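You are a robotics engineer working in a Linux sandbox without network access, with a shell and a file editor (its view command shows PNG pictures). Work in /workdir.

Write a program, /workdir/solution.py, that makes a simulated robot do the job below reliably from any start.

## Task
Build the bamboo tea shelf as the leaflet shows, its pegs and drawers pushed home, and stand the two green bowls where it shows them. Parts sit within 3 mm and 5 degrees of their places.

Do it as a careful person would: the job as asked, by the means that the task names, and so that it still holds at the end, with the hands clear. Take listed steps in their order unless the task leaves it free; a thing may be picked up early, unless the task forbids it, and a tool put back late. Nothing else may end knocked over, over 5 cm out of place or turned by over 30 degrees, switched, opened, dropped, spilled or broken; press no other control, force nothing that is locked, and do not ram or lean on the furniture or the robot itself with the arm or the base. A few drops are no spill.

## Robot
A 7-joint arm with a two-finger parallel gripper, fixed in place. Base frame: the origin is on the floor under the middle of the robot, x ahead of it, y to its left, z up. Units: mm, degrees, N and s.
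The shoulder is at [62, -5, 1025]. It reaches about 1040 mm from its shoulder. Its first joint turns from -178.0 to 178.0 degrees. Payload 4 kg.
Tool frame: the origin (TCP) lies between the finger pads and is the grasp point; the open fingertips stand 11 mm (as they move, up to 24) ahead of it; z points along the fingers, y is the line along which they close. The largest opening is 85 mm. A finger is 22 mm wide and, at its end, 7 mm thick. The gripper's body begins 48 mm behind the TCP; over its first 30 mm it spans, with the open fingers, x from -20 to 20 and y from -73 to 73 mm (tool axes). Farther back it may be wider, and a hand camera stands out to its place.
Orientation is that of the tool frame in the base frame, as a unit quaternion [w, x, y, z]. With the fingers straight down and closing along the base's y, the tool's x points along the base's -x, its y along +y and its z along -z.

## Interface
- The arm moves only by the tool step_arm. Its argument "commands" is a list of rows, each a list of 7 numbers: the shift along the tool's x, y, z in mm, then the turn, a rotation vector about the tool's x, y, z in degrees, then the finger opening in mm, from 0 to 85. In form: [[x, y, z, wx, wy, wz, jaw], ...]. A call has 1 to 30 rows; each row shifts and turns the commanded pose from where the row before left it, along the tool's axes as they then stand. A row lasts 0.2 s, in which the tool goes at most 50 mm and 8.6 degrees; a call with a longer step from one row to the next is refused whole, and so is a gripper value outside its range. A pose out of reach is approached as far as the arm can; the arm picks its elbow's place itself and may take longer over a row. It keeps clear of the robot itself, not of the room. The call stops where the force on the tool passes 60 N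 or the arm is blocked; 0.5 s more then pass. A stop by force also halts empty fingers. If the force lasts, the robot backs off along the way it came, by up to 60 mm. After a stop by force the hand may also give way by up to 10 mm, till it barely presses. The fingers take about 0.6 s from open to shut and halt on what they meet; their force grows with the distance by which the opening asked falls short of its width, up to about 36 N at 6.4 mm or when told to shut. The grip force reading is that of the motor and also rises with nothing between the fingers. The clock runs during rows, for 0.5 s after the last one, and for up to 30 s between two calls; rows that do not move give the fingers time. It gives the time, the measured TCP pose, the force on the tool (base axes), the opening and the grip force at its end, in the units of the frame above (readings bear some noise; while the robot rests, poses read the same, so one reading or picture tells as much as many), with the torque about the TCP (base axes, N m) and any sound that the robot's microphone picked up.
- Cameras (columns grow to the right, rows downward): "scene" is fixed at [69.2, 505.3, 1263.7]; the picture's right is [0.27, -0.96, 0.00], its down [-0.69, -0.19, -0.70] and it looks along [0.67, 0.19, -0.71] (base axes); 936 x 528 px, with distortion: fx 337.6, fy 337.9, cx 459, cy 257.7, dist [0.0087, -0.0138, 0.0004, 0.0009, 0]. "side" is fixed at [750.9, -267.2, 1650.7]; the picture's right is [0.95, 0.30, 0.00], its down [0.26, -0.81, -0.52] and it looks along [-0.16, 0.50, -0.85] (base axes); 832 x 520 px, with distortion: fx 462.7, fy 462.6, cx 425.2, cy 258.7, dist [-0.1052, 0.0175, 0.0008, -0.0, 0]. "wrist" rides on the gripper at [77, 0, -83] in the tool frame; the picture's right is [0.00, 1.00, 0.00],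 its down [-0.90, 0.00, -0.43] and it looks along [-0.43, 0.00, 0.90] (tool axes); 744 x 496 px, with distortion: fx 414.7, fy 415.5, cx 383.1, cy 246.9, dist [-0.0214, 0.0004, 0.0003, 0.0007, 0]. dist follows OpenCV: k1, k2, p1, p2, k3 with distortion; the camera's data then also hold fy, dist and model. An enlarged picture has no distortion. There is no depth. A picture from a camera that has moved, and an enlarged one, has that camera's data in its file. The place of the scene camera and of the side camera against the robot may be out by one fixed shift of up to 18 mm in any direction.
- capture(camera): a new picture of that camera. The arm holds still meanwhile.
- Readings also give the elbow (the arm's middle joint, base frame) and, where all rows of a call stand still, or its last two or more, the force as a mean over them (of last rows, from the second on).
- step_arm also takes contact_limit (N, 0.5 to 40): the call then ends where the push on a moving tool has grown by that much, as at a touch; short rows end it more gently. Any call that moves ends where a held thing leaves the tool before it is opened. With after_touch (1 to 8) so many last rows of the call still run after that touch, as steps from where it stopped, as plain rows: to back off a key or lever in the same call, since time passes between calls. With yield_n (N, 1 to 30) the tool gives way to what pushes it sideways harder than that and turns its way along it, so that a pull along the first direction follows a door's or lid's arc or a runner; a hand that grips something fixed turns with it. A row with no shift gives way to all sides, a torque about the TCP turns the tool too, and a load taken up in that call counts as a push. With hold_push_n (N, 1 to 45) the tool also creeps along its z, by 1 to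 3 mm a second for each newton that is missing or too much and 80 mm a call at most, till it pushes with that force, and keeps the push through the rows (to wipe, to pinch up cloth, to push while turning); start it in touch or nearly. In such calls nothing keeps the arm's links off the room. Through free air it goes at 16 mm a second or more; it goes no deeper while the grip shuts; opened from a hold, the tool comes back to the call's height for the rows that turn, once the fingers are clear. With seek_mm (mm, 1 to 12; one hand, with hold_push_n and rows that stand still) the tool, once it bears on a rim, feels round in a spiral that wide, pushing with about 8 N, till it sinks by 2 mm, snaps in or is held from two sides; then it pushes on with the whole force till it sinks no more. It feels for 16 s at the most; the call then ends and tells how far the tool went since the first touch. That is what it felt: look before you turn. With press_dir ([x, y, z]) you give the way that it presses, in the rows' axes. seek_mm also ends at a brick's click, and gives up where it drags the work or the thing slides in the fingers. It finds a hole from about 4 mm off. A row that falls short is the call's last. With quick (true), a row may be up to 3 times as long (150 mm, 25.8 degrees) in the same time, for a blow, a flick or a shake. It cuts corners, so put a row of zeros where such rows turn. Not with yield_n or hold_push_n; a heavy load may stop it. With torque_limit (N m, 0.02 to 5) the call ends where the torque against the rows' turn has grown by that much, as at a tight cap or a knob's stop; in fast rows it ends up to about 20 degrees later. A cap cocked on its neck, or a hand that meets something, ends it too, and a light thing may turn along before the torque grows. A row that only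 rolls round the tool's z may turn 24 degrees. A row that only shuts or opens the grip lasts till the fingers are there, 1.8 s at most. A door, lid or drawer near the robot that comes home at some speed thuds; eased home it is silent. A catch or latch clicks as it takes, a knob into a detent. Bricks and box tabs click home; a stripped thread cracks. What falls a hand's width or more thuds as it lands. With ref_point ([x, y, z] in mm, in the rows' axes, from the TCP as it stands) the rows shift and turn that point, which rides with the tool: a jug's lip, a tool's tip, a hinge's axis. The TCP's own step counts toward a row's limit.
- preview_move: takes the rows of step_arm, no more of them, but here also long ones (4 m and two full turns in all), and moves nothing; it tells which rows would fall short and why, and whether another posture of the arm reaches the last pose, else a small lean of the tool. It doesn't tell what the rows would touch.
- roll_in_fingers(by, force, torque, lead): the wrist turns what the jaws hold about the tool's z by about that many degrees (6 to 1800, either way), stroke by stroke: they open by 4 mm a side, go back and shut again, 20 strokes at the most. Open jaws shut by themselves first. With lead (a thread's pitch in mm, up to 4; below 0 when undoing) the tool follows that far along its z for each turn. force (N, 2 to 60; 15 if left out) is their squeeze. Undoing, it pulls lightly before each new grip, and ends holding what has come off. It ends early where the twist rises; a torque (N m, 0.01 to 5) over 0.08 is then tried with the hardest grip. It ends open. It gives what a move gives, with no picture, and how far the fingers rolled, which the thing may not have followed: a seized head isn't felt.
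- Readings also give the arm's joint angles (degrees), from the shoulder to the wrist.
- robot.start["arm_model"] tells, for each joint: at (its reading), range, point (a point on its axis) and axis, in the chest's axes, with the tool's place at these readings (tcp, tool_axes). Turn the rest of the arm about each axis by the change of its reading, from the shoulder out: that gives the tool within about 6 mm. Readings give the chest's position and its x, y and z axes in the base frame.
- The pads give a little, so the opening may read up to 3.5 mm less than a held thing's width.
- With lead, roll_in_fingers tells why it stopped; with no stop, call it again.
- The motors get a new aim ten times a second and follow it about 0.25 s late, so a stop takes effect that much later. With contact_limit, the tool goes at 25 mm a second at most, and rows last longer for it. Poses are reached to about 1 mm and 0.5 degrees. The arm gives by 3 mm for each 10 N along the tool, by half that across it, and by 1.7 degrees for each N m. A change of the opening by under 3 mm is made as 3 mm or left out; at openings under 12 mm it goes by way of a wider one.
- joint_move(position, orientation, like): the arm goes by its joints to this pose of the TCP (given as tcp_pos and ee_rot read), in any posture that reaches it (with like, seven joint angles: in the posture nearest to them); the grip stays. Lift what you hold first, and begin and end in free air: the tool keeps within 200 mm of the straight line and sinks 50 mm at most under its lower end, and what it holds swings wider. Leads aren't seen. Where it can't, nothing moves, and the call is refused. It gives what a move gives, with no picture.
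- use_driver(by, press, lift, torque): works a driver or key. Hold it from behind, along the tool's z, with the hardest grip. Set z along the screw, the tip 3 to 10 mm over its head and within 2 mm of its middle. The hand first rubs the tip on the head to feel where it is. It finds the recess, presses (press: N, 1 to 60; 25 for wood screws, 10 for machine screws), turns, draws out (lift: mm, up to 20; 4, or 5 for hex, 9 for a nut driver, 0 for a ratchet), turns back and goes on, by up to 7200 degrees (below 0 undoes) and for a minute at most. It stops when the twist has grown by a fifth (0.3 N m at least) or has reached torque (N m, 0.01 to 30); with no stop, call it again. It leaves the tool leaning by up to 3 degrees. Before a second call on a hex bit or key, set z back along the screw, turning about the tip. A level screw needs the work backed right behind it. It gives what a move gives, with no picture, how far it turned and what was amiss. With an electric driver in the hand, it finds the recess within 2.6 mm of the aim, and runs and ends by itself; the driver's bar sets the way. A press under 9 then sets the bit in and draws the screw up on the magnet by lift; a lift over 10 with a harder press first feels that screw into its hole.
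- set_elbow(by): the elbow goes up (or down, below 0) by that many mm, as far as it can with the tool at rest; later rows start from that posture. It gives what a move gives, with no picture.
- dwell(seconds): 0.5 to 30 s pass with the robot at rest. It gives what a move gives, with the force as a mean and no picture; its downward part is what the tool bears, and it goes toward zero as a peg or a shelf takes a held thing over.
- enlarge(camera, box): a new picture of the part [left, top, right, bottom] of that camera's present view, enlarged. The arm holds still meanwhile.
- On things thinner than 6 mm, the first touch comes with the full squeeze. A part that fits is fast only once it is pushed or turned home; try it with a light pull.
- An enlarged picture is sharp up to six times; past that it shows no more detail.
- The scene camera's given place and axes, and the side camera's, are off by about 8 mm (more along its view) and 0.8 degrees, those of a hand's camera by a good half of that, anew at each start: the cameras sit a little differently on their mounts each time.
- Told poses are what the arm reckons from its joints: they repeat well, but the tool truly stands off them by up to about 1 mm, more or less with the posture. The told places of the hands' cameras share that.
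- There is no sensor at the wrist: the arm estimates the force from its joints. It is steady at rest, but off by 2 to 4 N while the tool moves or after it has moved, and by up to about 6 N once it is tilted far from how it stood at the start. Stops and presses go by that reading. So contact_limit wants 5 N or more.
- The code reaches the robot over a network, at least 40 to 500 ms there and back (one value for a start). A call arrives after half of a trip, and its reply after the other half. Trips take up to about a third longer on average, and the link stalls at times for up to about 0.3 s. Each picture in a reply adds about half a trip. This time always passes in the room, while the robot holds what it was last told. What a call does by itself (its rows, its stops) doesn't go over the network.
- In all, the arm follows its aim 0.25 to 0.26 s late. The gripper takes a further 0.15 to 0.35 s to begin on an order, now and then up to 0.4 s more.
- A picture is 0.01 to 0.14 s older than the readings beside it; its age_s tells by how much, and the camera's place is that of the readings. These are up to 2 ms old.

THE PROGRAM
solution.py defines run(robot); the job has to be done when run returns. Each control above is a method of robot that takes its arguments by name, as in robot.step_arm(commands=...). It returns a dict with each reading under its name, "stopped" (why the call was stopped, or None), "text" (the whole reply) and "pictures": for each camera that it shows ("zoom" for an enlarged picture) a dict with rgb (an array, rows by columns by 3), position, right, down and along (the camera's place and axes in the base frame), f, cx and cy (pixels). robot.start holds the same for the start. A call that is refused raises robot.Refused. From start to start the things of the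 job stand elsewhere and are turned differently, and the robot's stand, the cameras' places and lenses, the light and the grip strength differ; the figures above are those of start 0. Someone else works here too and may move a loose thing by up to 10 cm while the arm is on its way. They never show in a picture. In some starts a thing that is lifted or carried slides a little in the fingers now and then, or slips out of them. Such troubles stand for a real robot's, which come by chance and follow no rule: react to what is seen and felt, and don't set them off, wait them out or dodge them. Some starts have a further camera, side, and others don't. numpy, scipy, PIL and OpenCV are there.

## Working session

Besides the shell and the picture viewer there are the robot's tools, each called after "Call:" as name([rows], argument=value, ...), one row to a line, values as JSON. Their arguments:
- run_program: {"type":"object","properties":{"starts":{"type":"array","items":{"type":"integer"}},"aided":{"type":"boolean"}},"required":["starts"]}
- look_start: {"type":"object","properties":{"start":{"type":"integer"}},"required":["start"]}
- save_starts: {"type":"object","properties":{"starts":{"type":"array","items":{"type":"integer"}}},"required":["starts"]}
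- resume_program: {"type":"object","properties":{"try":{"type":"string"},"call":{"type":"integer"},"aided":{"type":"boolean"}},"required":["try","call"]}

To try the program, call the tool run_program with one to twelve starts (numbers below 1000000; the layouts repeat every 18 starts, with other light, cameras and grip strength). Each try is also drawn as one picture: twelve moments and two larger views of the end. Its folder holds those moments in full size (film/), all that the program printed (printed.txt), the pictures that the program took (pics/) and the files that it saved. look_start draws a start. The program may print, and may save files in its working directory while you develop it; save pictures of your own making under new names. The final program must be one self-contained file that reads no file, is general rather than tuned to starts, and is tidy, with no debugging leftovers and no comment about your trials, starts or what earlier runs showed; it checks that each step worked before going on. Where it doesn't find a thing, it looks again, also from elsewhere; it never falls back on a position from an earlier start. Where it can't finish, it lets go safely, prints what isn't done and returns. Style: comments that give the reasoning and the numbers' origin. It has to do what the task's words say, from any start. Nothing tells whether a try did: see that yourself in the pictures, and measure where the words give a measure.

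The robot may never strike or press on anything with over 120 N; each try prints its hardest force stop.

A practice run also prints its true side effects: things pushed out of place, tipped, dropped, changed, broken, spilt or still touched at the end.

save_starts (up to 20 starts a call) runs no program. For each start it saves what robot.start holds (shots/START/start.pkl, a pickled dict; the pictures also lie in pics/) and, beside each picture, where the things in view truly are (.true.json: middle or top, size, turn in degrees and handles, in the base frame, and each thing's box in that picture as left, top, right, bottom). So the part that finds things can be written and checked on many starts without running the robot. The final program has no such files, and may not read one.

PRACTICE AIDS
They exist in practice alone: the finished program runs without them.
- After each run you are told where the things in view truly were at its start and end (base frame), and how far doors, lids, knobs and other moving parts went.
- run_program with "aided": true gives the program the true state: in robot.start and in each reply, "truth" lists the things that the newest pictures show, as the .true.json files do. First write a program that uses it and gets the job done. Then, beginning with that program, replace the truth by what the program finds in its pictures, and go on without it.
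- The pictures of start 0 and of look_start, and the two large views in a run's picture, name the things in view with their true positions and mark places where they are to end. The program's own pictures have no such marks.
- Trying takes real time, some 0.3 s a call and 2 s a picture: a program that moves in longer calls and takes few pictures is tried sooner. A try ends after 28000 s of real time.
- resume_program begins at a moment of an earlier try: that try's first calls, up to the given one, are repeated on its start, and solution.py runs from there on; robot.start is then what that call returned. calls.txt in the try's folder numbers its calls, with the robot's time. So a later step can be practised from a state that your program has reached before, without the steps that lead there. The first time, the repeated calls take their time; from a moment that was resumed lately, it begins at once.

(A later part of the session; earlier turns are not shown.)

```bash
cd /workdir; cat src/80_build.py
```

```text
# ------------------------------------------------------------------ building

# The slots leave 0.5 mm a side, and the arm scatters by as much, so a tenon may need a few tries. These are
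# the shifts across its thickness and along its width, where chamfers help.
PECKS = [(0, 0), (0.6, 0), (-0.6, 0), (0, 0), (1.1, 0), (-1.1, 0), (0.3, 1), (-0.3, -1), (1.7, 0), (-1.7, 0),
         (0.8, -1.5), (-0.8, 1.5)]
# Likewise up and sideways for a drawer.
PROBES = [(0, 0), (-1, 0), (1, 0), (-2, 0), (-0.5, 1.5), (-0.5, -1.5), (2, 0)]


class Builder(Scout):
    """Takes the parts and builds them in, checking each by the hand's camera."""

    def __init__(self, robot):
        super().__init__(robot)
        self.working = None    # the tool's pose that the present try is about
        self.way_out = None    # the shift that gets the hand out of where it is working
        self.source = None     # where the held part was taken from

    # -------------------------------------------------------------- taking and letting go

    def pick(self, thing, plan):
        """Look at a part from two sides, then take it. False if it lies too differently for the plan."""
        arm, grip = self.arm, plan.grip
        twin = inv(thing.pose) @ plan.start
        tool = self.working = plan.start @ grip.tool
        arm.jaw = 85.0
        views = self.looks([backed(tool, 110) @ shift(*side) for side in ((0, 100), (0, -100), (-70, 0), (70, 0))], 1)
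        close = [arm.close_up(view, thing.shape, thing.pose) for view in views]
        self.travel(backed(tool, 80), [tool])
        views.append(arm.look())
        if not self.check_loose(views, thing.middle, 140):
            self.working = None
            raise Trouble(f"the {thing.kind}, or something next to it, is not where it was")
        self.refit(thing, close + [arm.close_up(views[-1], thing.shape, thing.pose)], 1.5)
        if thing.kind == "bowl":
            # Nothing shows how a bowl is turned about its own axis, so that stays as planned.
            thing.pose = thing.pose @ turn(EZ, difference(thing.pose @ twin, plan.start)[5])
        self.source = thing.pose @ twin
        tool = self.source @ grip.tool
        if min(self.room(tool, grip.opening, thing), self.room(tool, grip.width, thing)) < 0.3:
            return False
        arm.jaw = grip.opening
        arm.glide(backed(tool, 60), backed(tool, 40), rest=1)
        self.way_out = -50 * tool[:3, 2]
        if not arm.move(tool, step=5, contact_limit=8):
            if distance(arm.tool, tool)[0] > 3:
                raise Trouble(f"the fingers met something on the way to the {thing.kind}")
            arm.move(backed(arm.aim, 1))
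        arm.fingers(0)
        if not grip.feels_right(arm.gap):
            arm.fingers(grip.opening)
            thing.lost = True
            raise Trouble(f"the fingers did not close on the {thing.kind}")
        # Closing, the pads centre the part and turn it square with them; it still lies as it did.
        off = difference(arm.tool, tool) * (1, 0, 1, 0, 1, 0)
        self.held, self.grip, self.in_hand = thing, grip, small_pose(off) @ inv(grip.tool)
        self.way_out = 40 * EZ
        # One picture tells little about depth. Now the part's height and tilt are known and the picture
        # tells the rest; later it can only have slid down and tilted.
        self.in_hand = self.fit_held(self.picture_of_held()[1], 1.5, 0.05, 0.1)[1]
        arm.glide(raised(arm.aim, 15), step=4)
        arm.glide(raised(arm.aim, 35), step=12)
        self.way_out = None
        return True

    def picture_of_held(self):
        view = self.arm.look()
        return view, self.arm.close_up(view, self.held.shape, view.tool @ self.in_hand)

    def fit_held(self, view, across, down, tilt, swing=0):
        """Fit the held part, which between the pads can slide across and down, and tilt about the line along
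        which they close; a round one turns other ways too. Gives the share of edges seen and its pose."""
        sinking = -view.tool[2, :3]
        pads = shift(z=tip_reach(self.grip.width) - 8) @ turn(EY, np.degrees(np.arctan2(sinking[0], sinking[2])))
        shape = Shape.union([(self.held.shape, inv(pads) @ self.in_hand)])
        other = min(tilt, 2) if self.grip.round else 0.4
        T, share, count = fit(shape, view.tool @ pads @ turn(EY, swing), [view], [across, 0.5, down, other, tilt, other],
                              self.others(), max(across, down, 2))
        if count < 15:
            # The shelf hides it, so the picture says nothing either way.
            return 0.5, self.in_hand
        return share, inv(view.tool) @ T @ inv(pads) @ self.in_hand if share >= 0.5 else self.in_hand

    def follow_held(self, view):
        """Fit the held part where it was; if that fits badly, where it may have slid or swung to. The right pose
        shows about 0.9 of the edges, and a wrong one up to 0.75."""
        best = self.fit_held(view, 0.05, 3, 2)
        for reach, swing in [(5, 0), (12, 0)] + [(10, side * a) for a in range(15, 91, 15) for side in (-1, 1)]:
            if best[0] < (0.75 if swing else 0.85):
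                moved = self.fit_held(view, reach, reach, 2 * reach, swing)
                if moved[0] > best[0] + (0.2 if swing else 0.1):
                    best = moved
        return best

    def look_holding(self):
        """A picture, from which the part's pose in the fingers is found anew: it may have slid."""
        if not self.grip.feels_right(self.arm.gap):
            raise Trouble(f"the {self.held.kind} is not between the pads as it was")
        view, close = self.picture_of_held()
        share, in_hand = self.follow_held(close)
        if share < 0.5:
            raise Trouble(f"the {self.held.kind} does not show in the fingers as it should")
        # Along the line of sight a peg's fit scatters by more than its hole allows, so only a slide across it counts.
        was, now = (apply(T, self.held.shape.corners) - CAMERA_IN_TOOL[:3, 3] for T in (self.in_hand, in_hand))
        if self.held.kind != "peg" or np.linalg.norm(np.cross(now, unit(was)), axis=1).max() > 2:
            self.in_hand = in_hand
        return view

    def carrying(self, T):
        """The tool's pose that puts the held part at T."""
        return T @ inv(self.in_hand)

    def let_go(self):
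        arm, thing = self.arm, self.held
        thing.pose = arm.tool @ self.in_hand
        arm.fingers(self.grip.opening)
        self.held, self.way_out = None, -50 * arm.aim[:3, 2]
        arm.glide(backed(arm.aim, 25), step=8)
        arm.glide(backed(arm.aim, 55), rest=1)
        self.way_out = None

    def set_down(self, goal):
        """Stand the held part on a free spot."""
        self.working = self.carrying(goal)
        self.travel(raised(self.working, 35), [self.working])
        self.in_hand = self.fit_held(self.arm.look(), 3, 5, 8)[1]
        self.way_out = 40 * EZ
        self.arm.move(raised(self.carrying(goal), 12), raised(self.carrying(goal), -6), step=3, contact_limit=6)
        self.let_go()

    def at_shelf(self, point):
        x, y, _ = apply(inv(self.plinth.pose), point)
        return abs(x) < 160 and abs(y) < 70

    def fetch(self, step):
        """Take a part for a step, with a grip that lets it be built in."""
        goal = self.plinth.pose @ step.place
        for _ in range(6):
            loose = [t for t in self.things if t.kind == step.kind and t.place is None and not t.lost]
            plans = [(t, *Planner(self, t).plan(goal, step.approach)) for t in loose]
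            plans = [p for p in plans if p[1]]
            if not plans:
                # They may lie otherwise than it seemed, so they are to be looked for anew.
                for thing in loose:
                    thing.lost = True
                raise Trouble(f"no {step.kind} can be taken")
            # One that lies on or against the shelf would be in the way of the others.
            thing, plan, last = min(plans, key=lambda p: p[1].cost - 5 * self.at_shelf(p[0].middle))
            if self.pick(thing, plan):
                if last:
                    # From here on the part's axes are those that it will have in the shelf.
                    twin = inv(plan.goal) @ goal
                    self.in_hand, self.source = self.in_hand @ twin, self.source @ twin
                    return
                self.set_down(plan.goal)
        raise Trouble(f"no {step.kind} could be taken")

    # -------------------------------------------------------------- putting in

    def home(self, step, views):
        """Where the part has to go, as the pictures show the parts that take it."""
        base = [t for t in self.built() if t.kind in step.base]
        along = 1.7 if step.kind == "peg" else 0.7
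        T, _ = self.fit_built(base, views, [along, 0.7, 0.5, 0.05, 0.05, 0.3], 2.5, self.sway)
        return T @ leaning(step.kind, step.place, self.sway)

    def standing(self, close, base):
        """Find the held part's pose in the fingers while it rests level with a pose, which gives its height and tilt."""
        flat = difference(base, close.tool @ self.in_hand) * (1, 1, 0, 0, 0, 1)
        self.in_hand = inv(close.tool) @ base @ small_pose(flat)
        self.in_hand = self.fit_held(close, 2, 0.05, 0.1)[1]

    def retake_peg(self, step):
        """Pictures tell a peg's height and tilt in the fingers less well than its hole asks. So lay it flat on the
        short board, behind its tenon, and take it anew."""
        arm, tool = self.arm, self.carrying(self.site(step) @ shift(50))
        opening = self.grip.width + 9
        if min(self.room(raised(tool, up), opening) for up in (0, 10, 20)) < 0.3:
            return
        self.travel(raised(tool, 35), [tool])
        self.way_out = 35 * EZ
        arm.glide(raised(tool, 14), step=8)
        arm.move(tool, step=2, rest=1, contact_limit=6)
        arm.fingers(opening)
        arm.fingers(0)
        if not self.grip.feels_right(arm.gap):
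            raise Trouble("the fingers did not close on the peg")
        self.standing(self.picture_of_held()[1], self.site(step))
        arm.glide(raised(arm.aim, 35), step=6)
        self.way_out = None

    def place(self, step):
        arm, thing, home = self.arm, self.held, self.site(step)
        self.working = self.carrying(home @ step.out(step.short))
        # From higher up and to the side, the held part does not hide its place.
        base = np.vstack([apply(t.pose, t.shape.points) for t in self.built() if t.kind in step.base])
        base = base[np.argsort(np.linalg.norm(base - home[:3, 3], axis=1))[:400:2]]
        sides = ((0, -60, 75), (0, 40, 75), (0, 0, 75), (0, 110, 195))
        tools = [shift(*self.plinth.pose[:3, :3] @ side) @ self.carrying(home @ step.hover) for side in sides]
        views = self.looks(sorted(tools, key=lambda T: self.in_sight(T, arm.gap, base) < 0.08), 1, self.look_holding)
        if views:
            self.fit_shelf(views, 6)
        if step.kind == "peg":
            self.retake_peg(step)
        home = self.site(step)
        self.travel(raised(self.carrying(home @ step.hover), 30), [self.carrying(home @ step.out(step.short))])
        self.look_holding()
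        if self.room(self.carrying(home @ step.out(step.short)), self.grip.width) < -2:
            raise Trouble(f"the {thing.kind} has moved in the fingers, so that the hand has no room")
        self.way_out = 30 * EZ
        if not arm.move(raised(self.carrying(home @ step.hover), 2 * step.level), step=5, rest=1, contact_limit=7):
            raise Trouble(f"the {thing.kind} met something on the way to its place")
        self.way_out = home[:3, :3] @ step.way * -(step.engage - step.short + 12)
        if not {"peg": self.slide_peg, "drawer": self.slide_drawer}.get(step.kind, self.lower_in)(step, views):
            raise Trouble(f"the {thing.kind} does not go in")
        if step.kind == "bowl":
            self.centre_bowl(step)
        thing.place = step.place
        self.let_go()

    def against_home(self, step):
        """The held part's pose in the axes of its home, by a new picture of both."""
        view = self.look_holding()
        self.fit_shelf([view], 5 if step.level else 1.5)
        return inv(self.home(step, [view])) @ view.tool @ self.in_hand

    def lower_in(self, step, views):
        arm, shape = self.arm, self.held.shape
        for count, nudge in enumerate(PECKS):
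            if count % 3 == 0:
                arm.glide(raised(arm.aim, 9 * (count > 0)), rest=1)
                seen = views + [self.look_holding()]
                self.fit_shelf(seen, 2.5)
                home = self.home(step, seen)
            aim = home @ shift(*nudge)
            arm.glide(self.carrying(aim @ step.out(step.engage + 4)), step=4)
            arm.move(self.carrying(aim @ step.out(-3)), step=2, contact_limit=6)
            height = difference(home, arm.tool @ self.in_hand)[2]
            if height < 4.5:
                if step.engage:
                    # 3 mm of the arm's give are about 10 N.
                    arm.move(raised(arm.aim, -3), step=1, rest=1)
                    arm.move(raised(arm.aim, 3), step=1.5, rest=1)
                # A board that rests on a tenon with one end sinks at the fingers all the same.
                if apply(self.against_home(step), shape.corners)[:, 2].max() < shape.hi[2] + 4.5:
                    return True
                height -= 8
            arm.glide(raised(arm.aim, max(3, step.engage + 4 - height)), step=3)
        return False

    def centre_bowl(self, step):
        """Nothing guides a bowl to its place, and it may hang askew. So it is let stand by itself, and shifted
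        till a picture shows it there."""
        arm = self.arm
        for _ in range(3):
            arm.fingers(self.grip.opening)
            arm.move(raised(arm.aim, arm.tool[2, 3] - arm.aim[2, 3]), rest=1)
            view = arm.look()
            home = self.home(step, [view])
            stands, share, _ = fit(self.held.shape, home, [view], [3, 3, 0.5, 0.05, 0.05, 0.05], self.others(), 5)
            if share < 0.5:
                return
            self.in_hand = inv(view.tool) @ stands
            if np.linalg.norm(difference(home, stands)[:2]) < 1:
                return
            # Closing, the pads centre it.
            arm.fingers(0)
            self.in_hand[1, 3] = 0
            goal = shift(*(home - view.tool @ self.in_hand)[:2, 3]) @ arm.aim
            arm.move(raised(arm.aim, 5), raised(goal, 5), step=1.5, rest=1)
            arm.move(goal, step=1.5, rest=1, contact_limit=8)

    def slide_drawer(self, step, views):
        """The shelf would move before the arm feels it, so a picture has to show that the drawer has entered."""
        arm = self.arm
        # One corner goes in first, 3 mm clear of its upright, and is then brought up against that, which
        # leaves the other corner all the play.
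        skew = shift(51.5, 28) @ turn(EZ, 5) @ shift(-51.5, -28)
        for up, aside in PROBES:
            seen = views + [self.look_holding()]
            self.fit_shelf(seen, 3)
            aim = self.home(step, seen) @ shift(-aside, 0, up)
            before, inside = aim @ step.out(step.engage + 5), aim @ step.out(step.engage - 7)
            path = [inside @ shift(-3) @ skew, inside @ shift(1) @ skew, inside @ shift(1), inside]
            arm.move(self.carrying(before @ shift(-3) @ skew), step=2, rest=1, contact_limit=6)
            arm.move(*map(self.carrying, path), step=1.5, twist=1, rest=1, contact_limit=8)
            if -self.against_home(step)[1, 3] < step.engage - 3.5:
                arm.move(self.carrying(aim @ step.out(step.short)), step=2, rest=1, contact_limit=8)
                if -self.against_home(step)[1, 3] < step.engage - 11:
                    return True
            depth = difference(aim @ step.hover, arm.aim @ self.in_hand)[1]
            arm.glide(shift(*aim[:3, 1] * -depth) @ arm.aim, step=3)
            arm.glide(raised(arm.aim, 2), rest=1)
            views = []
        return False

    def wiggle(self, step, aim, first, last):
        """Move the held peg's tip from one depth in the hole to another, circling by a little more than its play:
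        eight rows and 2.5 mm a round, and one more round at the end."""
        depths = np.r_[np.linspace(first, last, 8 * round(abs(last - first) / 2.5) + 1)[1:], [last] * 8]
        angles = np.pi / 4 * np.arange(len(depths))
        offsets = np.r_[np.c_[0 * angles, 0.7 * np.cos(angles), 1.1 * np.sin(angles)], [(0, 0, 0)]]
        path = [aim @ step.out(step.engage - depth) @ shift(*offset) for depth, offset in zip([*depths, last], offsets)]
        self.arm.move(*map(self.carrying, path), rest=1, contact_limit=14)

    def entered(self, step):
        """How deep the held peg's tip is in its hole, by a new picture; it may have taken the upper frame along."""
        view, base = self.arm.look(), [t for t in self.built() if t.kind in step.base]
        fits = [(*self.fit_built(base, [view], [0.5, 0.7, 0.5, 0.05, 0.05, 0.3], 1.5, sway), sway)
                for sway in step.place[0, 0] * np.arange(-2, 12)]
        T, _, sway = max(fits, key=lambda f: f[1])
        return step.engage + difference(T @ leaning(step.kind, step.place, sway), view.tool @ self.in_hand)[0]

    def slide_peg(self, step, views):
        """The least drag takes the upper frame along, and a leaning tenon jams the peg. So the peg circles as it
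        goes in: each time that it comes free, the frame drops back upright, over the peg."""
        arm, deep = self.arm, step.engage - step.short
        for up in (0, 1.2, -1.2):
            seen = views + [self.look_holding()]
            self.fit_shelf(seen, 3)
            # The height is the one at which the peg was taken anew.
            aim = self.home(step, seen)
            aim[2, 3] = self.site(step)[2, 3] + up
            arm.move(self.carrying(aim @ step.out(step.engage + 3)), step=2, rest=1, contact_limit=7)
            # The frame gives by 10 mm before the whole shelf slides, so a picture is due that often.
            for first, last in ((-2, deep - 10), (deep - 10, deep)):
                self.wiggle(step, aim, first, last)
                depth = self.entered(step)
                if depth < 0.6 * last:
                    break
            else:
                return True
            arm.move(self.carrying(aim @ step.out(step.engage - depth)), step=2, contact_limit=14)
            self.wiggle(step, aim, depth, -6)
            arm.glide(raised(arm.aim, 2), rest=1)
            views = []
        return False

    # -------------------------------------------------------------- checking and pushing home

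    def look_at(self, step):
        """Two pictures of a part's place, from in front of the shelf and from two sides."""
        point = apply(step.place, SHAPES[step.kind].middle)
        front = point + (0, -60 - 30 * (step.kind == "drawer"), 0)
        self.arm.jaw = 85.0
        return self.looks([aimed(self.plinth.pose, at, yaw, tilt, way) for way in (130, 190) for at, yaw, tilt in (
            (front, 90, 0), (front, 270, 0), (point, 180, 30), (front, 120, 20), (front, 240, 20), (point, 0, 0))], 2)

    def way_left(self, thing, step, views):
        """How far a part has yet to be pushed; None if it does not show at its place, nor on its way in."""
        home = self.plinth.pose @ step.place
        ways = range(-10 * (step.kind == "peg"), step.engage - 5, 5) if step.level else [0]
        starts = [home @ shift(*(-by * step.way)) for by in ways]
        fits = [fit(thing.shape, T, views, [2, 2, 1, 1.5, 1.5, 2], self.others(thing), 3.5) for T in starts]
        T, share, count = max(fits, key=lambda f: f[1] * f[2] / (f[2] + 10))
        off = difference(home, T)
        left = -off[:3] @ step.way if step.level else 0.0
        askew = np.linalg.norm(off[3:5] if thing.kind == "bowl" else off[3:])
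        # The task allows 3 mm and 5 degrees. What no joint holds is judged more strictly, and what is only
        # part way in has more play.
        allowed = (2.7 if step.engage else 2.3) + 0.08 * abs(left)
        if share < 0.5 or np.linalg.norm(off[:3] + left * step.way) > allowed or askew > 4.5 + 0.2 * abs(left):
            return None
        thing.pose = T
        return left

    def easiest(self, options, *leave_out):
        """Of some (pose, stations) for the tool, the one that is easiest for the arm."""
        costs = self.awkward(np.array([tool for tool, _ in options]))
        costs = [c + self.tight(*option, *leave_out) if c < 6 else np.inf for c, option in zip(costs, options)]
        if not np.isfinite(min(costs)):
            raise Trouble("the hand finds no room to push")
        self.working = options[np.argmin(costs)][0]
        return self.working

    def squeeze_peg(self, step, left):
        """Pinch the peg's head and the tenon together over the shaft. The far finger comes to the tenon first and
        stays there, so the frame bears none of the push, and if it leans, it is set upright."""
        arm, home = self.arm, self.plinth.pose @ step.place
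        # At home the head's end is at -15 and the tenon's far face at 10. Each pad starts 12 mm clear.
        far = 22 + 1.5 * max(self.sway * step.place[0, 0], 0)
        near = max(-27 - max(left, 0), far - 85)
        middle, opening, options = (near + far) / 2, far - near, []
        for yaw, tilt in itertools.product((90, 270), (0, 10, -10, 20, -20)):
            # The fingertips stay 2.5 mm over the shaft.
            tips = shift(middle, 0, 10.5 + 4 * np.sin(np.radians(abs(tilt)))) @ turn(EZ, yaw) @ turn(EY, tilt) @ DOWN
            tool = home @ backed(tips, tip_reach(opening))
            options.append((tool, [(backed(tool, way), opening) for way in (0, 40)]))
        tool = self.easiest(options, *[t for t in self.built() if t.kind == "peg"])
        arm.jaw = opening
        self.travel(backed(tool, 40), [tool])
        self.way_out = -40 * tool[:3, 2]
        if not arm.move(tool, step=3, contact_limit=6):
            raise Trouble("the fingers met something on the way to the peg")
        pads = [(near, x) for x in np.linspace(far, 10, 3)[1:]]
        pads += [(x, 10) for x in np.linspace(near, -15, int((-15 - near) / 4) + 1)[1:]]
        for a, b in pads:
            # The fingertips reach further as they close, so the hand backs off by as much.
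            arm.jaw = b - a
            arm.move(shift(*home[:3, 0] * ((a + b) / 2 - middle)) @ backed(tool, tip_reach(b - a) - tip_reach(opening)), rest=1)
        arm.fingers(0)
        arm.fingers(max(arm.gap, 25) + 12)
        arm.glide(backed(arm.aim, 45), step=10)
        self.way_out = None

    def push_drawer(self, drawer, step, left, further):
        """Push the knob with the shut fingers, to where it is when the drawer's front is flush."""
        arm, home = self.arm, self.plinth.pose @ step.place
        options = []
        for tilt, roll in itertools.product(range(10, 60, 10), (0, 90, 180, 270)):
            tool = turn(EX, tilt) @ turn(EZ, roll) @ DOWN
            points = apply(tool, hand_points(0))
            lowest = points[:, 2].min()
            front = points[(np.abs(points[:, 0]) < 7) & (points[:, 2] < lowest + 14)]
            lead = front[front[:, 1].argmax()]
            tool = home @ shift(0, further - 45 - lead[1], 21 - lead[2]) @ tool
            start = shift(*home[:3, 1] * -(left + further + 8)) @ tool
            options.append((tool, [(tool, 0), (start, 0), (raised(start, 50), 0)]))
        tool = self.easiest(options, drawer)
        start = shift(*home[:3, 1] * -(left + further + 8)) @ tool
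        arm.jaw = 0.0
        self.travel(raised(start, 50), [start, tool])
        self.way_out = home[:3, :3] @ (0, -25, 25)
        if not arm.move(start, step=5, contact_limit=7):
            raise Trouble("the fingers met something on the way to the drawer")
        arm.move(tool, step=2, rest=1, contact_limit=10)
        arm.glide(shift(*home[:3, 1] * -25) @ arm.aim, step=6)
        arm.glide(raised(arm.aim, 50))
        self.way_out = None

    def settle(self, thing, step):
        """See that a part is at its place, and push a peg or a drawer till it is home."""
        for pushes in range(5):
            left = self.way_left(thing, step, self.register([self.arm.look()], 5)) if step.engage and not step.level else None
            if left is None:
                left = self.way_left(thing, step, self.register(self.look_at(step), 5))
            if left is None:
                thing.place = None
                raise Trouble(f"the {thing.kind} is not at its place")
            if not step.level or (-1.9 < left < 1.2 and pushes):
                return
            if thing.kind == "peg":
                self.squeeze_peg(step, left)
            else:
                # The plinth's back rail stops a drawer 1 mm past flush.
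                self.push_drawer(thing, step, left, 1.0 + 0.7 * pushes)
        raise Trouble(f"the {thing.kind} does not go home")
```

```bash
cd /workdir; cp -r src /tmp/src_027; cat dev/lib.py dev/exp5.py dev/resume.py dev/build.sh dev/log.sh; sed -n 1,200p dev/debug.py; ls /tmp/*.py | tail -30; ls runs/027_start38 runs/027_start22
```

```text
import glob,pickle,sys
for f in sorted(glob.glob('/workdir/src/*.py')): exec(compile(open(f).read(),f,'exec'),globals())
def q2T(q,p): return pose(Rotation.from_quat([q[1],q[2],q[3],q[0]]).as_matrix(),p)
def loadv(path,lens,gap=85):
    pic,tr,p,q=pickle.load(open(path+'.pkl','rb'))
    return View(pic,lens,q2T(q,p),gap)
def overlay(view,items,scale=1,others=(),res=False):
    im=cv2.resize(view.rgb,None,fx=scale,fy=scale,interpolation=cv2.INTER_CUBIC)
    for k,(sh,T) in enumerate(items):
        e=Edges(view,sh,T,list(others)+[(s,t,0.0) for j,(s,t) in enumerate(items) if j!=k],4)
        if not e.count: continue
        for a,w in zip(e.at,e.weight):
            c=((a+0.5)*scale-0.5)*16
            cv2.circle(im,(int(c[0]),int(c[1])),14,(255,0,0) if w>0.5 else (0,120,255),-1,cv2.LINE_AA,4)
    return im
def save(path,ims,cols=2):
    h=max(i.shape[0] for i in ims);w=max(i.shape[1] for i in ims)
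    M=np.zeros((h*((len(ims)+cols-1)//cols),w*cols,3),np.uint8)
    for k,i in enumerate(ims): M[k//cols*h:k//cols*h+i.shape[0],k%cols*w:k%cols*w+i.shape[1]]=i
    cv2.imwrite(path,M[:,:,::-1])
np.set_printoptions(precision=2,suppress=True,linewidth=160)
import json
def loadp(path,lens,gap=None):
    d=json.load(open(path+'.json')); d['rgb']=cv2.imread(path+'.png')[:,:,::-1]
    v=View(d,lens,gap=gap)
    if 'wrist' in path or 'zoom' in path: v.tool=v.told@inv(CAMERA_IN_TOOL)
    return v
def rectify(v,T,u0,u1,w0,w1,s=8,grid=5):
    """plane z=0 of T, x right, y up"""
    U,W=np.meshgrid(np.arange(u0,u1,1/s),np.arange(w1,w0,-1/s))
    P=apply(T,np.c_[U.ravel(),W.ravel(),np.zeros(U.size)])
    im=v.sample(v.rgb,v.project(P).reshape(U.shape+(2,))).copy()
    for u in range(int(np.ceil(u0/grid))*grid,int(u1),grid):
        for w in range(int(np.ceil(w0/grid))*grid,int(w1),grid):
            c=(int((u-u0)*s),int((w1-w)*s)); cv2.circle(im,c,1,(255,0,0) if (u%10==0 and w%10==0) else (0,0,255),-1)
    for w in range(int(np.ceil(w0/10))*10,int(w1),10): cv2.putText(im,str(w),(0,int((w1-w)*s)+4),0,0.45,(255,255,255))
    return im
import os
KIND={'shelf plinth':'plinth','short upright':'short upright','tall upright':'tall upright','long shelf board':'long board','short shelf board':'short board','locking peg':'peg','small tea drawer':'drawer','celadon tea bowl':'bowl'}
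def survey(s,run='012',fixed=True):
    D=f'/workdir/runs/{run}_start{s}/'
    fix,P,truth=pickle.load(open(D+'state.pkl','rb')); L=Lens()
    if fixed: L.fix=fix
    W=sorted(f[:-4] for f in os.listdir(D+'pics') if f.endswith('wrist.png'))
    return [loadp(D+'pics/'+w,L,85) for w in W],P,truth
def true_things(truth):
    return [(KIND[t['name']],shift(*t['centre'])@turn(EZ,t['yaw'])@shift(*-SHAPES[KIND[t['name']]].middle),t['tilt']) for t in truth if t['name'] in KIND]
STARTS=[0,2,4,6,7,8,13,16,17]
def pics_by_call(D):
    """call number -> picture path, for the calls that this run made itself"""
    W=sorted((f[:-4] for f in os.listdir(D+'pics') if f.endswith(('wrist.png','zoom.png'))),key=lambda f:int(f.split('_')[0]))
    calls=[int(l.split()[0]) for l in open(D+'moves.txt') if l[0]!=' ' and l.split()[1] in('capture','enlarge')]
    return dict(zip(calls[::-1],[D+'pics/'+w for w in W[::-1]]))
class Dummy: pass
def bench_from(path,cls=None):
    d=pickle.load(open(path,'rb')); B=object.__new__(cls or Job); B.arm=Dummy(); B.arm.lens=Lens(); B.arm.kinematics=object.__new__(Kinematics); B.arm.kinematics.__dict__.update(d['kin'])
    B.arm.lens.fix,B.arm.lens.cast,B.table,B.arm.aim,B.arm.jaw,B.arm.gap=d['fix'],d['cast'],d['table'],d['aim'],d['jaw'],85
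    B.things=[];B.sway=d.get('sway',0);B.lying=None;B.held=None;B.failed=[];B.done=[]
    for kind,T,place,lost in d['things']:
        t=Thing(kind,pose(Rotation.from_matrix(T[:3,:3]).as_matrix(),T[:3,3])); t.lost=lost
        if place is not None: t.place=SAME if kind=='plinth' else next(s.place for s in STEPS if s.kind==kind and np.allclose(s.place,place))
        B.things.append(t)
    B.plinth=B.things[0]; return B

_run=run; _Job=Job; _t0=_time.time()
def load_job(robot,path):
    global Builder
    keep=Builder; Builder=_Job
    B=load_state(robot,path); Builder=keep
    B.done=[s for s in STEPS if B.part_at(s)]
    return B
class Job(_Job):
    def __new__(cls,robot): return object.__new__(cls)
    def __init__(self,robot):
        if RESUME: self.__dict__.update(load_job(robot,f'/workdir/runs/{RESUME[0]}/state{RESUME[1]}.pkl').__dict__); robot.n=RESUME[2]
        else: super().__init__(robot)
    def survey(self):
        if RESUME: return
        _quiet[0]=True; super().survey(); _quiet[0]=False
        log('survey',self.arm.robot.n,'MB',_mem(),round(_time.time()-_t0),difference(SAME,self.arm.lens.fix),[t.kind for t in self.things if t.lost or t.kind in FIXTURES])
    def do(self,step):
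        k=STEPS.index(step); log('STEP',k,step.kind,self.arm.robot.n,'t',round(_time.time()-_t0))
        if not self.held and not os.path.exists(f'state{k}.pkl'): save_state(self,k)
        super().do(step)
    def pick(self,thing,plan):
        g=plan.grip; log('  PICK',thing.kind,np.round(thing.middle),'cost',round(plan.cost,1),'grip',np.round(g.tool[:3,3]),g.width,np.round(g.tool[:3,0],1),'lean',round(180-lean(plan.start@g.tool)),round(180-lean(plan.goal@g.tool)),self.arm.robot.n)
        return super().pick(thing,plan)
    def inspect(self):
        log('INSPECT',self.arm.robot.n); save_state(self,f'_i{self.arm.robot.n}'); super().inspect(); log('  after inspect: done',[STEPS.index(s) for s in self.done],'lost',[t.kind for t in self.things if t.lost])
    def put_away(self):
        log('PUT AWAY',self.arm.robot.n); super().put_away()
    def search_round(self,point):
        l=[t for t in self.things if t.lost]; super().search_round(point)
        log('  SEARCH',self.arm.robot.n,[(t.kind,None if t.lost else (np.round(t.middle),round(lean(t.pose)))) for t in l])
def run(robot):
    try: _run(Spy(robot))
    except Exception:
        import traceback; log(traceback.format_exc()); raise
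if RESUME and len(RESUME)>3:
    _do=Job.do
    def _do2(self,step):
        if STEPS.index(step)>RESUME[3]: raise SystemExit
        _do(self,step)
    Job.do=_do2
    _r2=run
    def run(robot):
        try: _r2(robot)
        except SystemExit: pass
RESUME=None
#!/bin/bash
cd /workdir; cat src/*.py "$@" > solution.py; python3 -m py_compile solution.py && echo built; date
#!/bin/bash
# compact view of a log: dev/log.sh run [from-regex] [lines]
awk "/${2:-STEP}/,0" /workdir/runs/$1/log.txt | grep -vE "${4:-refit|measure |home  at}" | sed -E 's/ at \[[^]]*\]//; s/ +/ /g; s/\[ /[/g; s/moved //; s/share //; s/-0\. /0 /g; s/-0\.\]/0]/g' | cut -c1-120 | head -${3:-80}

import pickle, os, time as _time, builtins
_log=open('log.txt','w')
def log(*a): builtins.print(*a,file=_log,flush=True)
_spy=[None]
def print(*a): log('##',*a,_spy[0].n if _spy[0] else ''); builtins.print(*a)
BUDGET=1300; _fit=fit; _count=[0]; _quiet=[False]
def _overlay(view,shape,T,others):
    im=view.rgb.copy(); e=Edges(view,shape,T,list(others),3)
    if e.count:
        for a,w in zip(e.at,e.weight): cv2.circle(im,(int(a[0]*16),int(a[1]*16)),10,(255,0,0) if w>0.5 else (0,120,255),-1,cv2.LINE_AA,4)
    return im
def fit(shape,start,views,spread,others=(),reach=6.0,lens=None,**kw):
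    import sys
    T,s,n=_fit(shape,start,views,spread,others,reach,lens,**kw)
    f=sys._getframe(1); who=f.f_code.co_name
    if who=='fit_built': who=f.f_back.f_code.co_name
    if who=='fitted' and f.f_code.co_name=='fit_built':
        if f.f_locals['sway']!=f.f_locals['self'].sway: return T,s,n
        who='frame'
    if f.f_code.co_name=='fit_built' and f.f_back.f_code.co_name in ('<listcomp>','entered') and f.f_locals['reach']==1.5: return T,s,n
    if who=='<listcomp>': who=f.f_back.f_code.co_name
    if views and who not in ('find',) and f.f_back.f_code.co_name not in ('find','<listcomp>'):
        name=next((k for k,v in SHAPES.items() if v is shape),'').replace(' ','_')
        _count[0]+=1
        log(f'   fit{_count[0]:03d} {who} {name} at {np.round(T[:3,3],1)} moved {np.round(difference(start,T),1)} share {s:.2f} n {n} pic {getattr(views[-1],"call",0)}')
        if not _quiet[0]:
            os.makedirs('fits',exist_ok=True)
            cv2.imwrite(f'fits/{_count[0]:03d}.jpg',_overlay(views[-1],shape,T,others)[:,:,::-1],[1,85])
    return T,s,n
class Spy:
    def __init__(s,r): _spy[0]=s; s._r=r; s.start=r.start; s.Refused=r.Refused; s.n=0; s.log=open('moves.txt','w'); s.truths=open('truths.pkl','wb')
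    def __getattr__(s,k):
        f=getattr(s._r,k)
        def g(**kw):
            s.n+=1
            if s.n>BUDGET or _time.time()-_t0>4000: raise SystemError('budget')
            try: r=f(**kw)
            except s.Refused as e:
                log(f'   [{s.n}] REFUSED',k,e); raise
            extra=[l for l in r['text'].split('\n') if not l.startswith(('time_s','tcp_pos','ee_rot','contact_force','wrist_torque','finger_gap','gripper_force','joint angles','elbow','chest','joints allow','taken','every row','stopped in row','mean force')) and 'times; it has' not in l]
            if extra: log(f'   [{s.n}] {k}:',extra)
            if r.get('stopped'): log(f'   [{s.n}] STOP',r['stopped'] if 'as much as was asked' not in r['stopped'] else 'touch')
            s.log.write(f"{s.n} {k} rows={len(kw.get('commands',[]))} { {a:b for a,b in kw.items() if a in ('contact_limit','hold_push_n','seek_mm')} } t={r.get('time_s')} p={r.get('tcp_pos')} q={r.get('ee_rot')} F={r.get('contact_force')} M={r.get('wrist_torque')} gap={r.get('finger_gap')} gf={r.get('gripper_force')} j={r.get('joint angles')} {'STOP' if r.get('stopped') else ''}\n"); s.log.flush()
            if 'truth' in r and k=='capture': s.truth=r['truth']; pickle.dump((s.n,r['truth']),s.truths); s.truths.flush()
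            return r
        return g
_move=Arm.move
def _move2(self,*a,**k):
    r=_move(self,*a,**k); self.robot.log.write(f"   off {np.round(self.tool[:3,3]-self.aim[:3,3],1)} {np.round(rotvec(self.tool@inv(self.aim)),1)} {r}\n"); return r
Arm.move=_move2
_look=Arm.look
def _look2(self,box=None):
    v=_look(self,box); v.call=self.robot.n; return v
Arm.look=_look2
_wl=Builder.against_home
def _wl2(self,step):
    r=_wl(self,step); log('   way_left',np.round(difference(SAME,r),1),'F',self.arm.force); return r
Builder.against_home=_wl2
np.set_printoptions(precision=2,suppress=True,linewidth=200)
_mv=Scout.move_shelf
def _mv2(self,T,sway):
    if sway!=self.sway: log('   SWAY',sway,self.arm.robot.n)
    _mv(self,T,sway)
Scout.move_shelf=_mv2
_en=Builder.entered
def _en2(self,step):
    q=_quiet[0]; r=_en(self,step); log('   ENTERED',round(r,1),'nominal',np.round(difference(self.plinth.pose@step.place,self.arm.tool@self.in_hand)+(32,0,0,0,0,0),1),'F',self.arm.force,self.arm.robot.n); return r
Builder.entered=_en2
_ms=Builder.way_left
def _ms2(self,thing,step,views):
    r=_ms(self,thing,step,views); log('   MEASURE',thing.kind,None if r is None else np.round(difference(self.plinth.pose@step.place,thing.pose),1)); return r
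Builder.way_left=_ms2


def save_state(B,k):
    pickle.dump(dict(kin={k:v for k,v in B.arm.kinematics.__dict__.items()},sway=B.sway,fix=B.arm.lens.fix,cast=B.arm.lens.cast,table=B.table,aim=B.arm.aim,jaw=B.arm.jaw,things=[(t.kind,t.pose,t.place,t.lost) for t in B.things]),open(f'state{k}.pkl','wb'))
def load_state(robot,path):
    d=pickle.load(open(path,'rb'))
    if not isinstance(d,dict):
        st=pickle.load(open('/workdir/shots/0/start.pkl','rb'))
        d=dict(kin=Kinematics(st).__dict__,fix=d[0],cast=d[1],table=d[2],aim=d[3],jaw=d[4],things=[t+(False,) for t in d[5]])
    init=Kinematics.__init__; Kinematics.__init__=lambda s,_: s.__dict__.update(d['kin'])
    B=Builder(robot); Kinematics.__init__=init
    B.arm.lens.fix,B.arm.lens.cast,B.table,B.arm.aim,B.arm.jaw=d['fix'],d['cast'],d['table'],d['aim'],d['jaw']
    for kind,T,place,lost in d['things']:
        t=Thing(kind,T); t.lost=lost
        if place is not None: t.place=SAME if kind=='plinth' else next(s.place for s in STEPS if s.kind==kind and np.allclose(s.place,place))
        B.things.append(t)
    B.plinth=B.things[0]
    return B

def _mem():
    import resource; return resource.getrusage(resource.RUSAGE_SELF).ru_maxrss//1024
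_st=Builder.standing
def _st2(self,close,base):
    a=np.round(difference(base,close.tool@self.in_hand),1); _st(self,close,base); log('   STANDING',self.held.kind,a,np.round(difference(base,close.tool@self.in_hand),1),self.arm.robot.n)
Builder.standing=_st2
_fh=Builder.follow_held
def _fh2(self,view):
    r=_fh(self,view); d=difference(self.in_hand,r[1])
    if np.linalg.norm(d[:3])>3 or np.linalg.norm(d[3:])>5 or r[0]<0.75: log('   FOLLOW',self.held.kind,round(r[0],2),np.round(d,1),self.arm.robot.n)
    return r
Builder.follow_held=_fh2
/tmp/a.py
/tmp/cov.py
/tmp/e.py
/tmp/p.py
/tmp/slips.py
/tmp/t.py
/tmp/t1.py
/tmp/t2.py
/tmp/t_bowl.py
/tmp/t_ent.py
/tmp/t_slip.py
/tmp/tr.py
/tmp/v1.py
runs/027_start22:
calls.txt
film
film.png
fits
log.txt
moves.txt
pics
printed.txt
solution.py
state0.pkl
state1.pkl
state2.pkl
state3.pkl
state4.pkl
state5.pkl
state6.pkl
state7.pkl
state8.pkl
state_i269.pkl
state_i404.pkl
state_i436.pkl
state_i459.pkl
state_i482.pkl
state_i505.pkl
state_i535.pkl
state_i595.pkl
state_i618.pkl
state_i641.pkl
truths.pkl

runs/027_start38:
calls.txt
film
film.png
fits
log.txt
moves.txt
pics
printed.txt
solution.py
state0.pkl
state1.pkl
state10.pkl
state2.pkl
state3.pkl
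state4.pkl
state5.pkl
state6.pkl
state7.pkl
state8.pkl
state9.pkl
state_i1088.pkl
state_i1199.pkl
state_i471.pkl
state_i545.pkl
state_i652.pkl
state_i759.pkl
state_i866.pkl
state_i977.pkl
truths.pkl
```

```bash
cd /workdir; cat /tmp/t.py; echo -----; cat /tmp/t1.py; echo -----; cat /tmp/t2.py; echo ----; cat dev/ed.py; nproc; grep -n "SEARCH" runs/02[3-7]*/log.txt | cut -c1-220 | head -60
```

```text
exec(open('/workdir/dev/lib.py').read())
D='/workdir/runs/027_start22/'; P=pics_by_call(D); ims=[]
for stf,end in (('state0.pkl',63),('state_i404.pkl',427),('state_i436.pkl',458)):
    B=bench_from(D+stf); th=[t for t in B.things if t.kind=='peg' and t.middle[1]<-400][0]; th.lost=True
    V=[loadp(P[c],B.arm.lens,85) for c in sorted(P) if c<=end][-4:]
    B.check_loose(V,th.middle,250)
    lo,hi=np.r_[th.middle[:2]-190,B.table],np.r_[th.middle[:2]+190,B.table]
    for tilt,(low,high) in itertools.product([SAME]+TILTS[:2],((0,25),(25,165))):
        T,s=find('peg',[tilt@r for r in RESTS['peg']],V,B.others(),lo+low*EZ,hi+high*EZ)
        if T is not None:
            deep=min(th.shape.gap(apply(inv(T)@t.pose,part_points(t.kind))).min() for t in B.things if t.kind=='drawer')
            print(end,low,np.round(apply(T,th.shape.middle)),round(lean(T)),round(s,2),'deep',round(deep,1))
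            if s>0.5 and len(ims)<4:
                v=best_views(V,T[:3,3],1)[0]; im=overlay(v,[(th.shape,T)],3,B.others()); x,y=np.int32(v.project(T[:3,3])*3); ims.append(im[max(y-200,0):y+200,max(x-300,0):x+300])
save('/tmp/m.png',ims,2)
D='/workdir/runs/027_start38/'; P=pics_by_call(D)
B=bench_from(D+'state_i471.pkl'); th=[t for t in B.things if t.kind=='drawer' and t.place is None][0]; th.lost=True
V=[loadp(P[c],B.arm.lens,85) for c in sorted(P) if c<=492][-4:]
lo,hi=np.r_[th.middle[:2]-190,B.table],np.r_[th.middle[:2]+190,B.table+25]
T,s=find('drawer',RESTS['drawer'],V,B.others(),lo,hi); print(np.round(apply(T,th.shape.middle)),heading(T[:3,0]),lean(T),s)
pv=th.shape.middle*(1,0,1)
for ax in (None,EX,EY,EZ):
    S=T if ax is None else T@shift(*pv)@turn(ax,180)@shift(*-pv)
    F,s,n=fit(th.shape,S,V,[8]*3+[400/th.shape.radius]*3,B.others(),6); print(ax,np.round(apply(F,th.shape.middle)),round(lean(F)),round(s,2),n,(s-.5)*n,apply(F,th.shape.corners)[:,2].min()-B.table)
-----
exec(open('/workdir/dev/lib.py').read())
import time
D='/workdir/runs/018_start0/'; P=pics_by_call(D); B=bench_from(D+'state_i460.pkl')
th=[t for t in B.things if t.lost][0]; print(th.middle)
views=[loadp(P[c],B.arm.lens,85) for c in (472,475,478,481)]
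save('/tmp/m.png',[np.where((v.showing(th.shape.colours)&~(cv2.dilate(v.covered([(s,a) for s,a,_ in B.others()]),np.ones((7,7)))>0))[...,None],v.rgb//2+np.uint8([120,0,0]),v.rgb) for v in views])
p=th.middle; lo,hi=np.r_[p[:2]-190,B.table],np.r_[p[:2]+190,B.table+25]
for name,rests in [('level',RESTS['drawer'])]+[((a,b),[turn((np.cos(np.radians(a)),np.sin(np.radians(a)),0),b)@r for r in RESTS['drawer']]) for b in (15,) for a in (0,90,180,270)]:
    t0=time.time(); T,s=find('drawer',rests,views,B.others(),lo,hi); print(name,None if T is None else (apply(T,th.shape.middle),round(lean(T))),round(s,2),round(time.time()-t0,1))
-----
exec(open('/workdir/dev/lib.py').read())
D='/workdir/runs/019_start13/'; P=pics_by_call(D); B=bench_from(D+'state0.pkl'); print(sorted(P)[:20], B.arm.lens.cast)
views=[loadp(P[c],B.arm.lens,85) for c in (16,19,22,25)]
save('/tmp/m.png',[np.where((v.showing([BAMBOO]))[...,None],v.rgb//2+np.uint8([120,0,0]),v.rgb) for v in views])
----
def edit(p,*pairs):
    p='/workdir/src/'+p; s=open(p).read()
    for a,b in pairs:
        assert s.count(a)==1,(s.count(a),a)
        s=s.replace(a,b)
    open(p,'w').write(s)
2
runs/023_start10/log.txt:184:  SEARCH 319 [('peg', (array([356., 142., 746.]), 1))]
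runs/025_start12/log.txt:19:  SEARCH 63 [('bowl', None)]
runs/025_start12/log.txt:38:  SEARCH 99 [('bowl', (array([570.,  37., 755.]), 0))]
runs/025_start26/log.txt:453:  SEARCH 643 [('bowl', (array([531., 748., 747.]), 1))]
runs/026_start19/log.txt:78:  SEARCH 118 [('short upright', (array([488., 188., 770.]), 21))]
runs/026_start19/log.txt:165:  SEARCH 255 [('tall upright', (array([353.,  85., 744.]), 79))]
runs/026_start19/log.txt:168:  SEARCH 267 [('peg', (array([305., 104., 739.]), 0))]
runs/026_start19/log.txt:249:  SEARCH 419 [('peg', (array([442., 248., 747.]), 2))]
runs/026_start20/log.txt:25:  SEARCH 63 [('drawer', None)]
runs/026_start20/log.txt:38:  SEARCH 99 [('drawer', (array([ 677., -576.,  749.]), 179))]
runs/026_start21/log.txt:121:  SEARCH 186 [('long board', (array([473., 265., 737.]), 0))]
runs/026_start21/log.txt:343:  SEARCH 524 [('drawer', (array([224., 486., 759.]), 1))]
runs/027_start22/log.txt:19:  SEARCH 63 [('peg', (array([ 295., -519.,  778.]), 96))]
runs/027_start22/log.txt:192:  SEARCH 291 [('peg', (array([ 300., -513.,  758.]), 87))]
runs/027_start22/log.txt:276:  SEARCH 427 [('peg', (array([ 298., -514.,  757.]), 89))]
runs/027_start22/log.txt:306:  SEARCH 458 [('peg', (array([ 294., -515.,  771.]), 174))]
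runs/027_start22/log.txt:325:  SEARCH 481 [('peg', (array([ 294., -515.,  771.]), 170))]
runs/027_start22/log.txt:343:  SEARCH 504 [('peg', (array([ 294., -515.,  771.]), 169))]
runs/027_start22/log.txt:362:  SEARCH 527 [('peg', (array([ 295., -515.,  757.]), 92))]
runs/027_start22/log.txt:388:  SEARCH 557 [('peg', None)]
runs/027_start22/log.txt:394:  SEARCH 594 [('peg', (array([ 294., -515.,  770.]), 171))]
runs/027_start22/log.txt:412:  SEARCH 617 [('peg', (array([ 294., -515.,  771.]), 176))]
runs/027_start22/log.txt:430:  SEARCH 640 [('peg', (array([ 294., -515.,  771.]), 170))]
runs/027_start22/log.txt:449:  SEARCH 663 [('peg', (array([ 293., -515.,  770.]), 170))]
runs/027_start24/log.txt:393:  SEARCH 554 [('bowl', (array([316., 689., 755.]), 1))]
runs/027_start31/log.txt:22:  SEARCH 63 [('bowl', (array([584.,  33., 752.]), 26))]
runs/027_start38/log.txt:360:  SEARCH 492 [('drawer', (array([ 689., -651.,  748.]), 4))]
```

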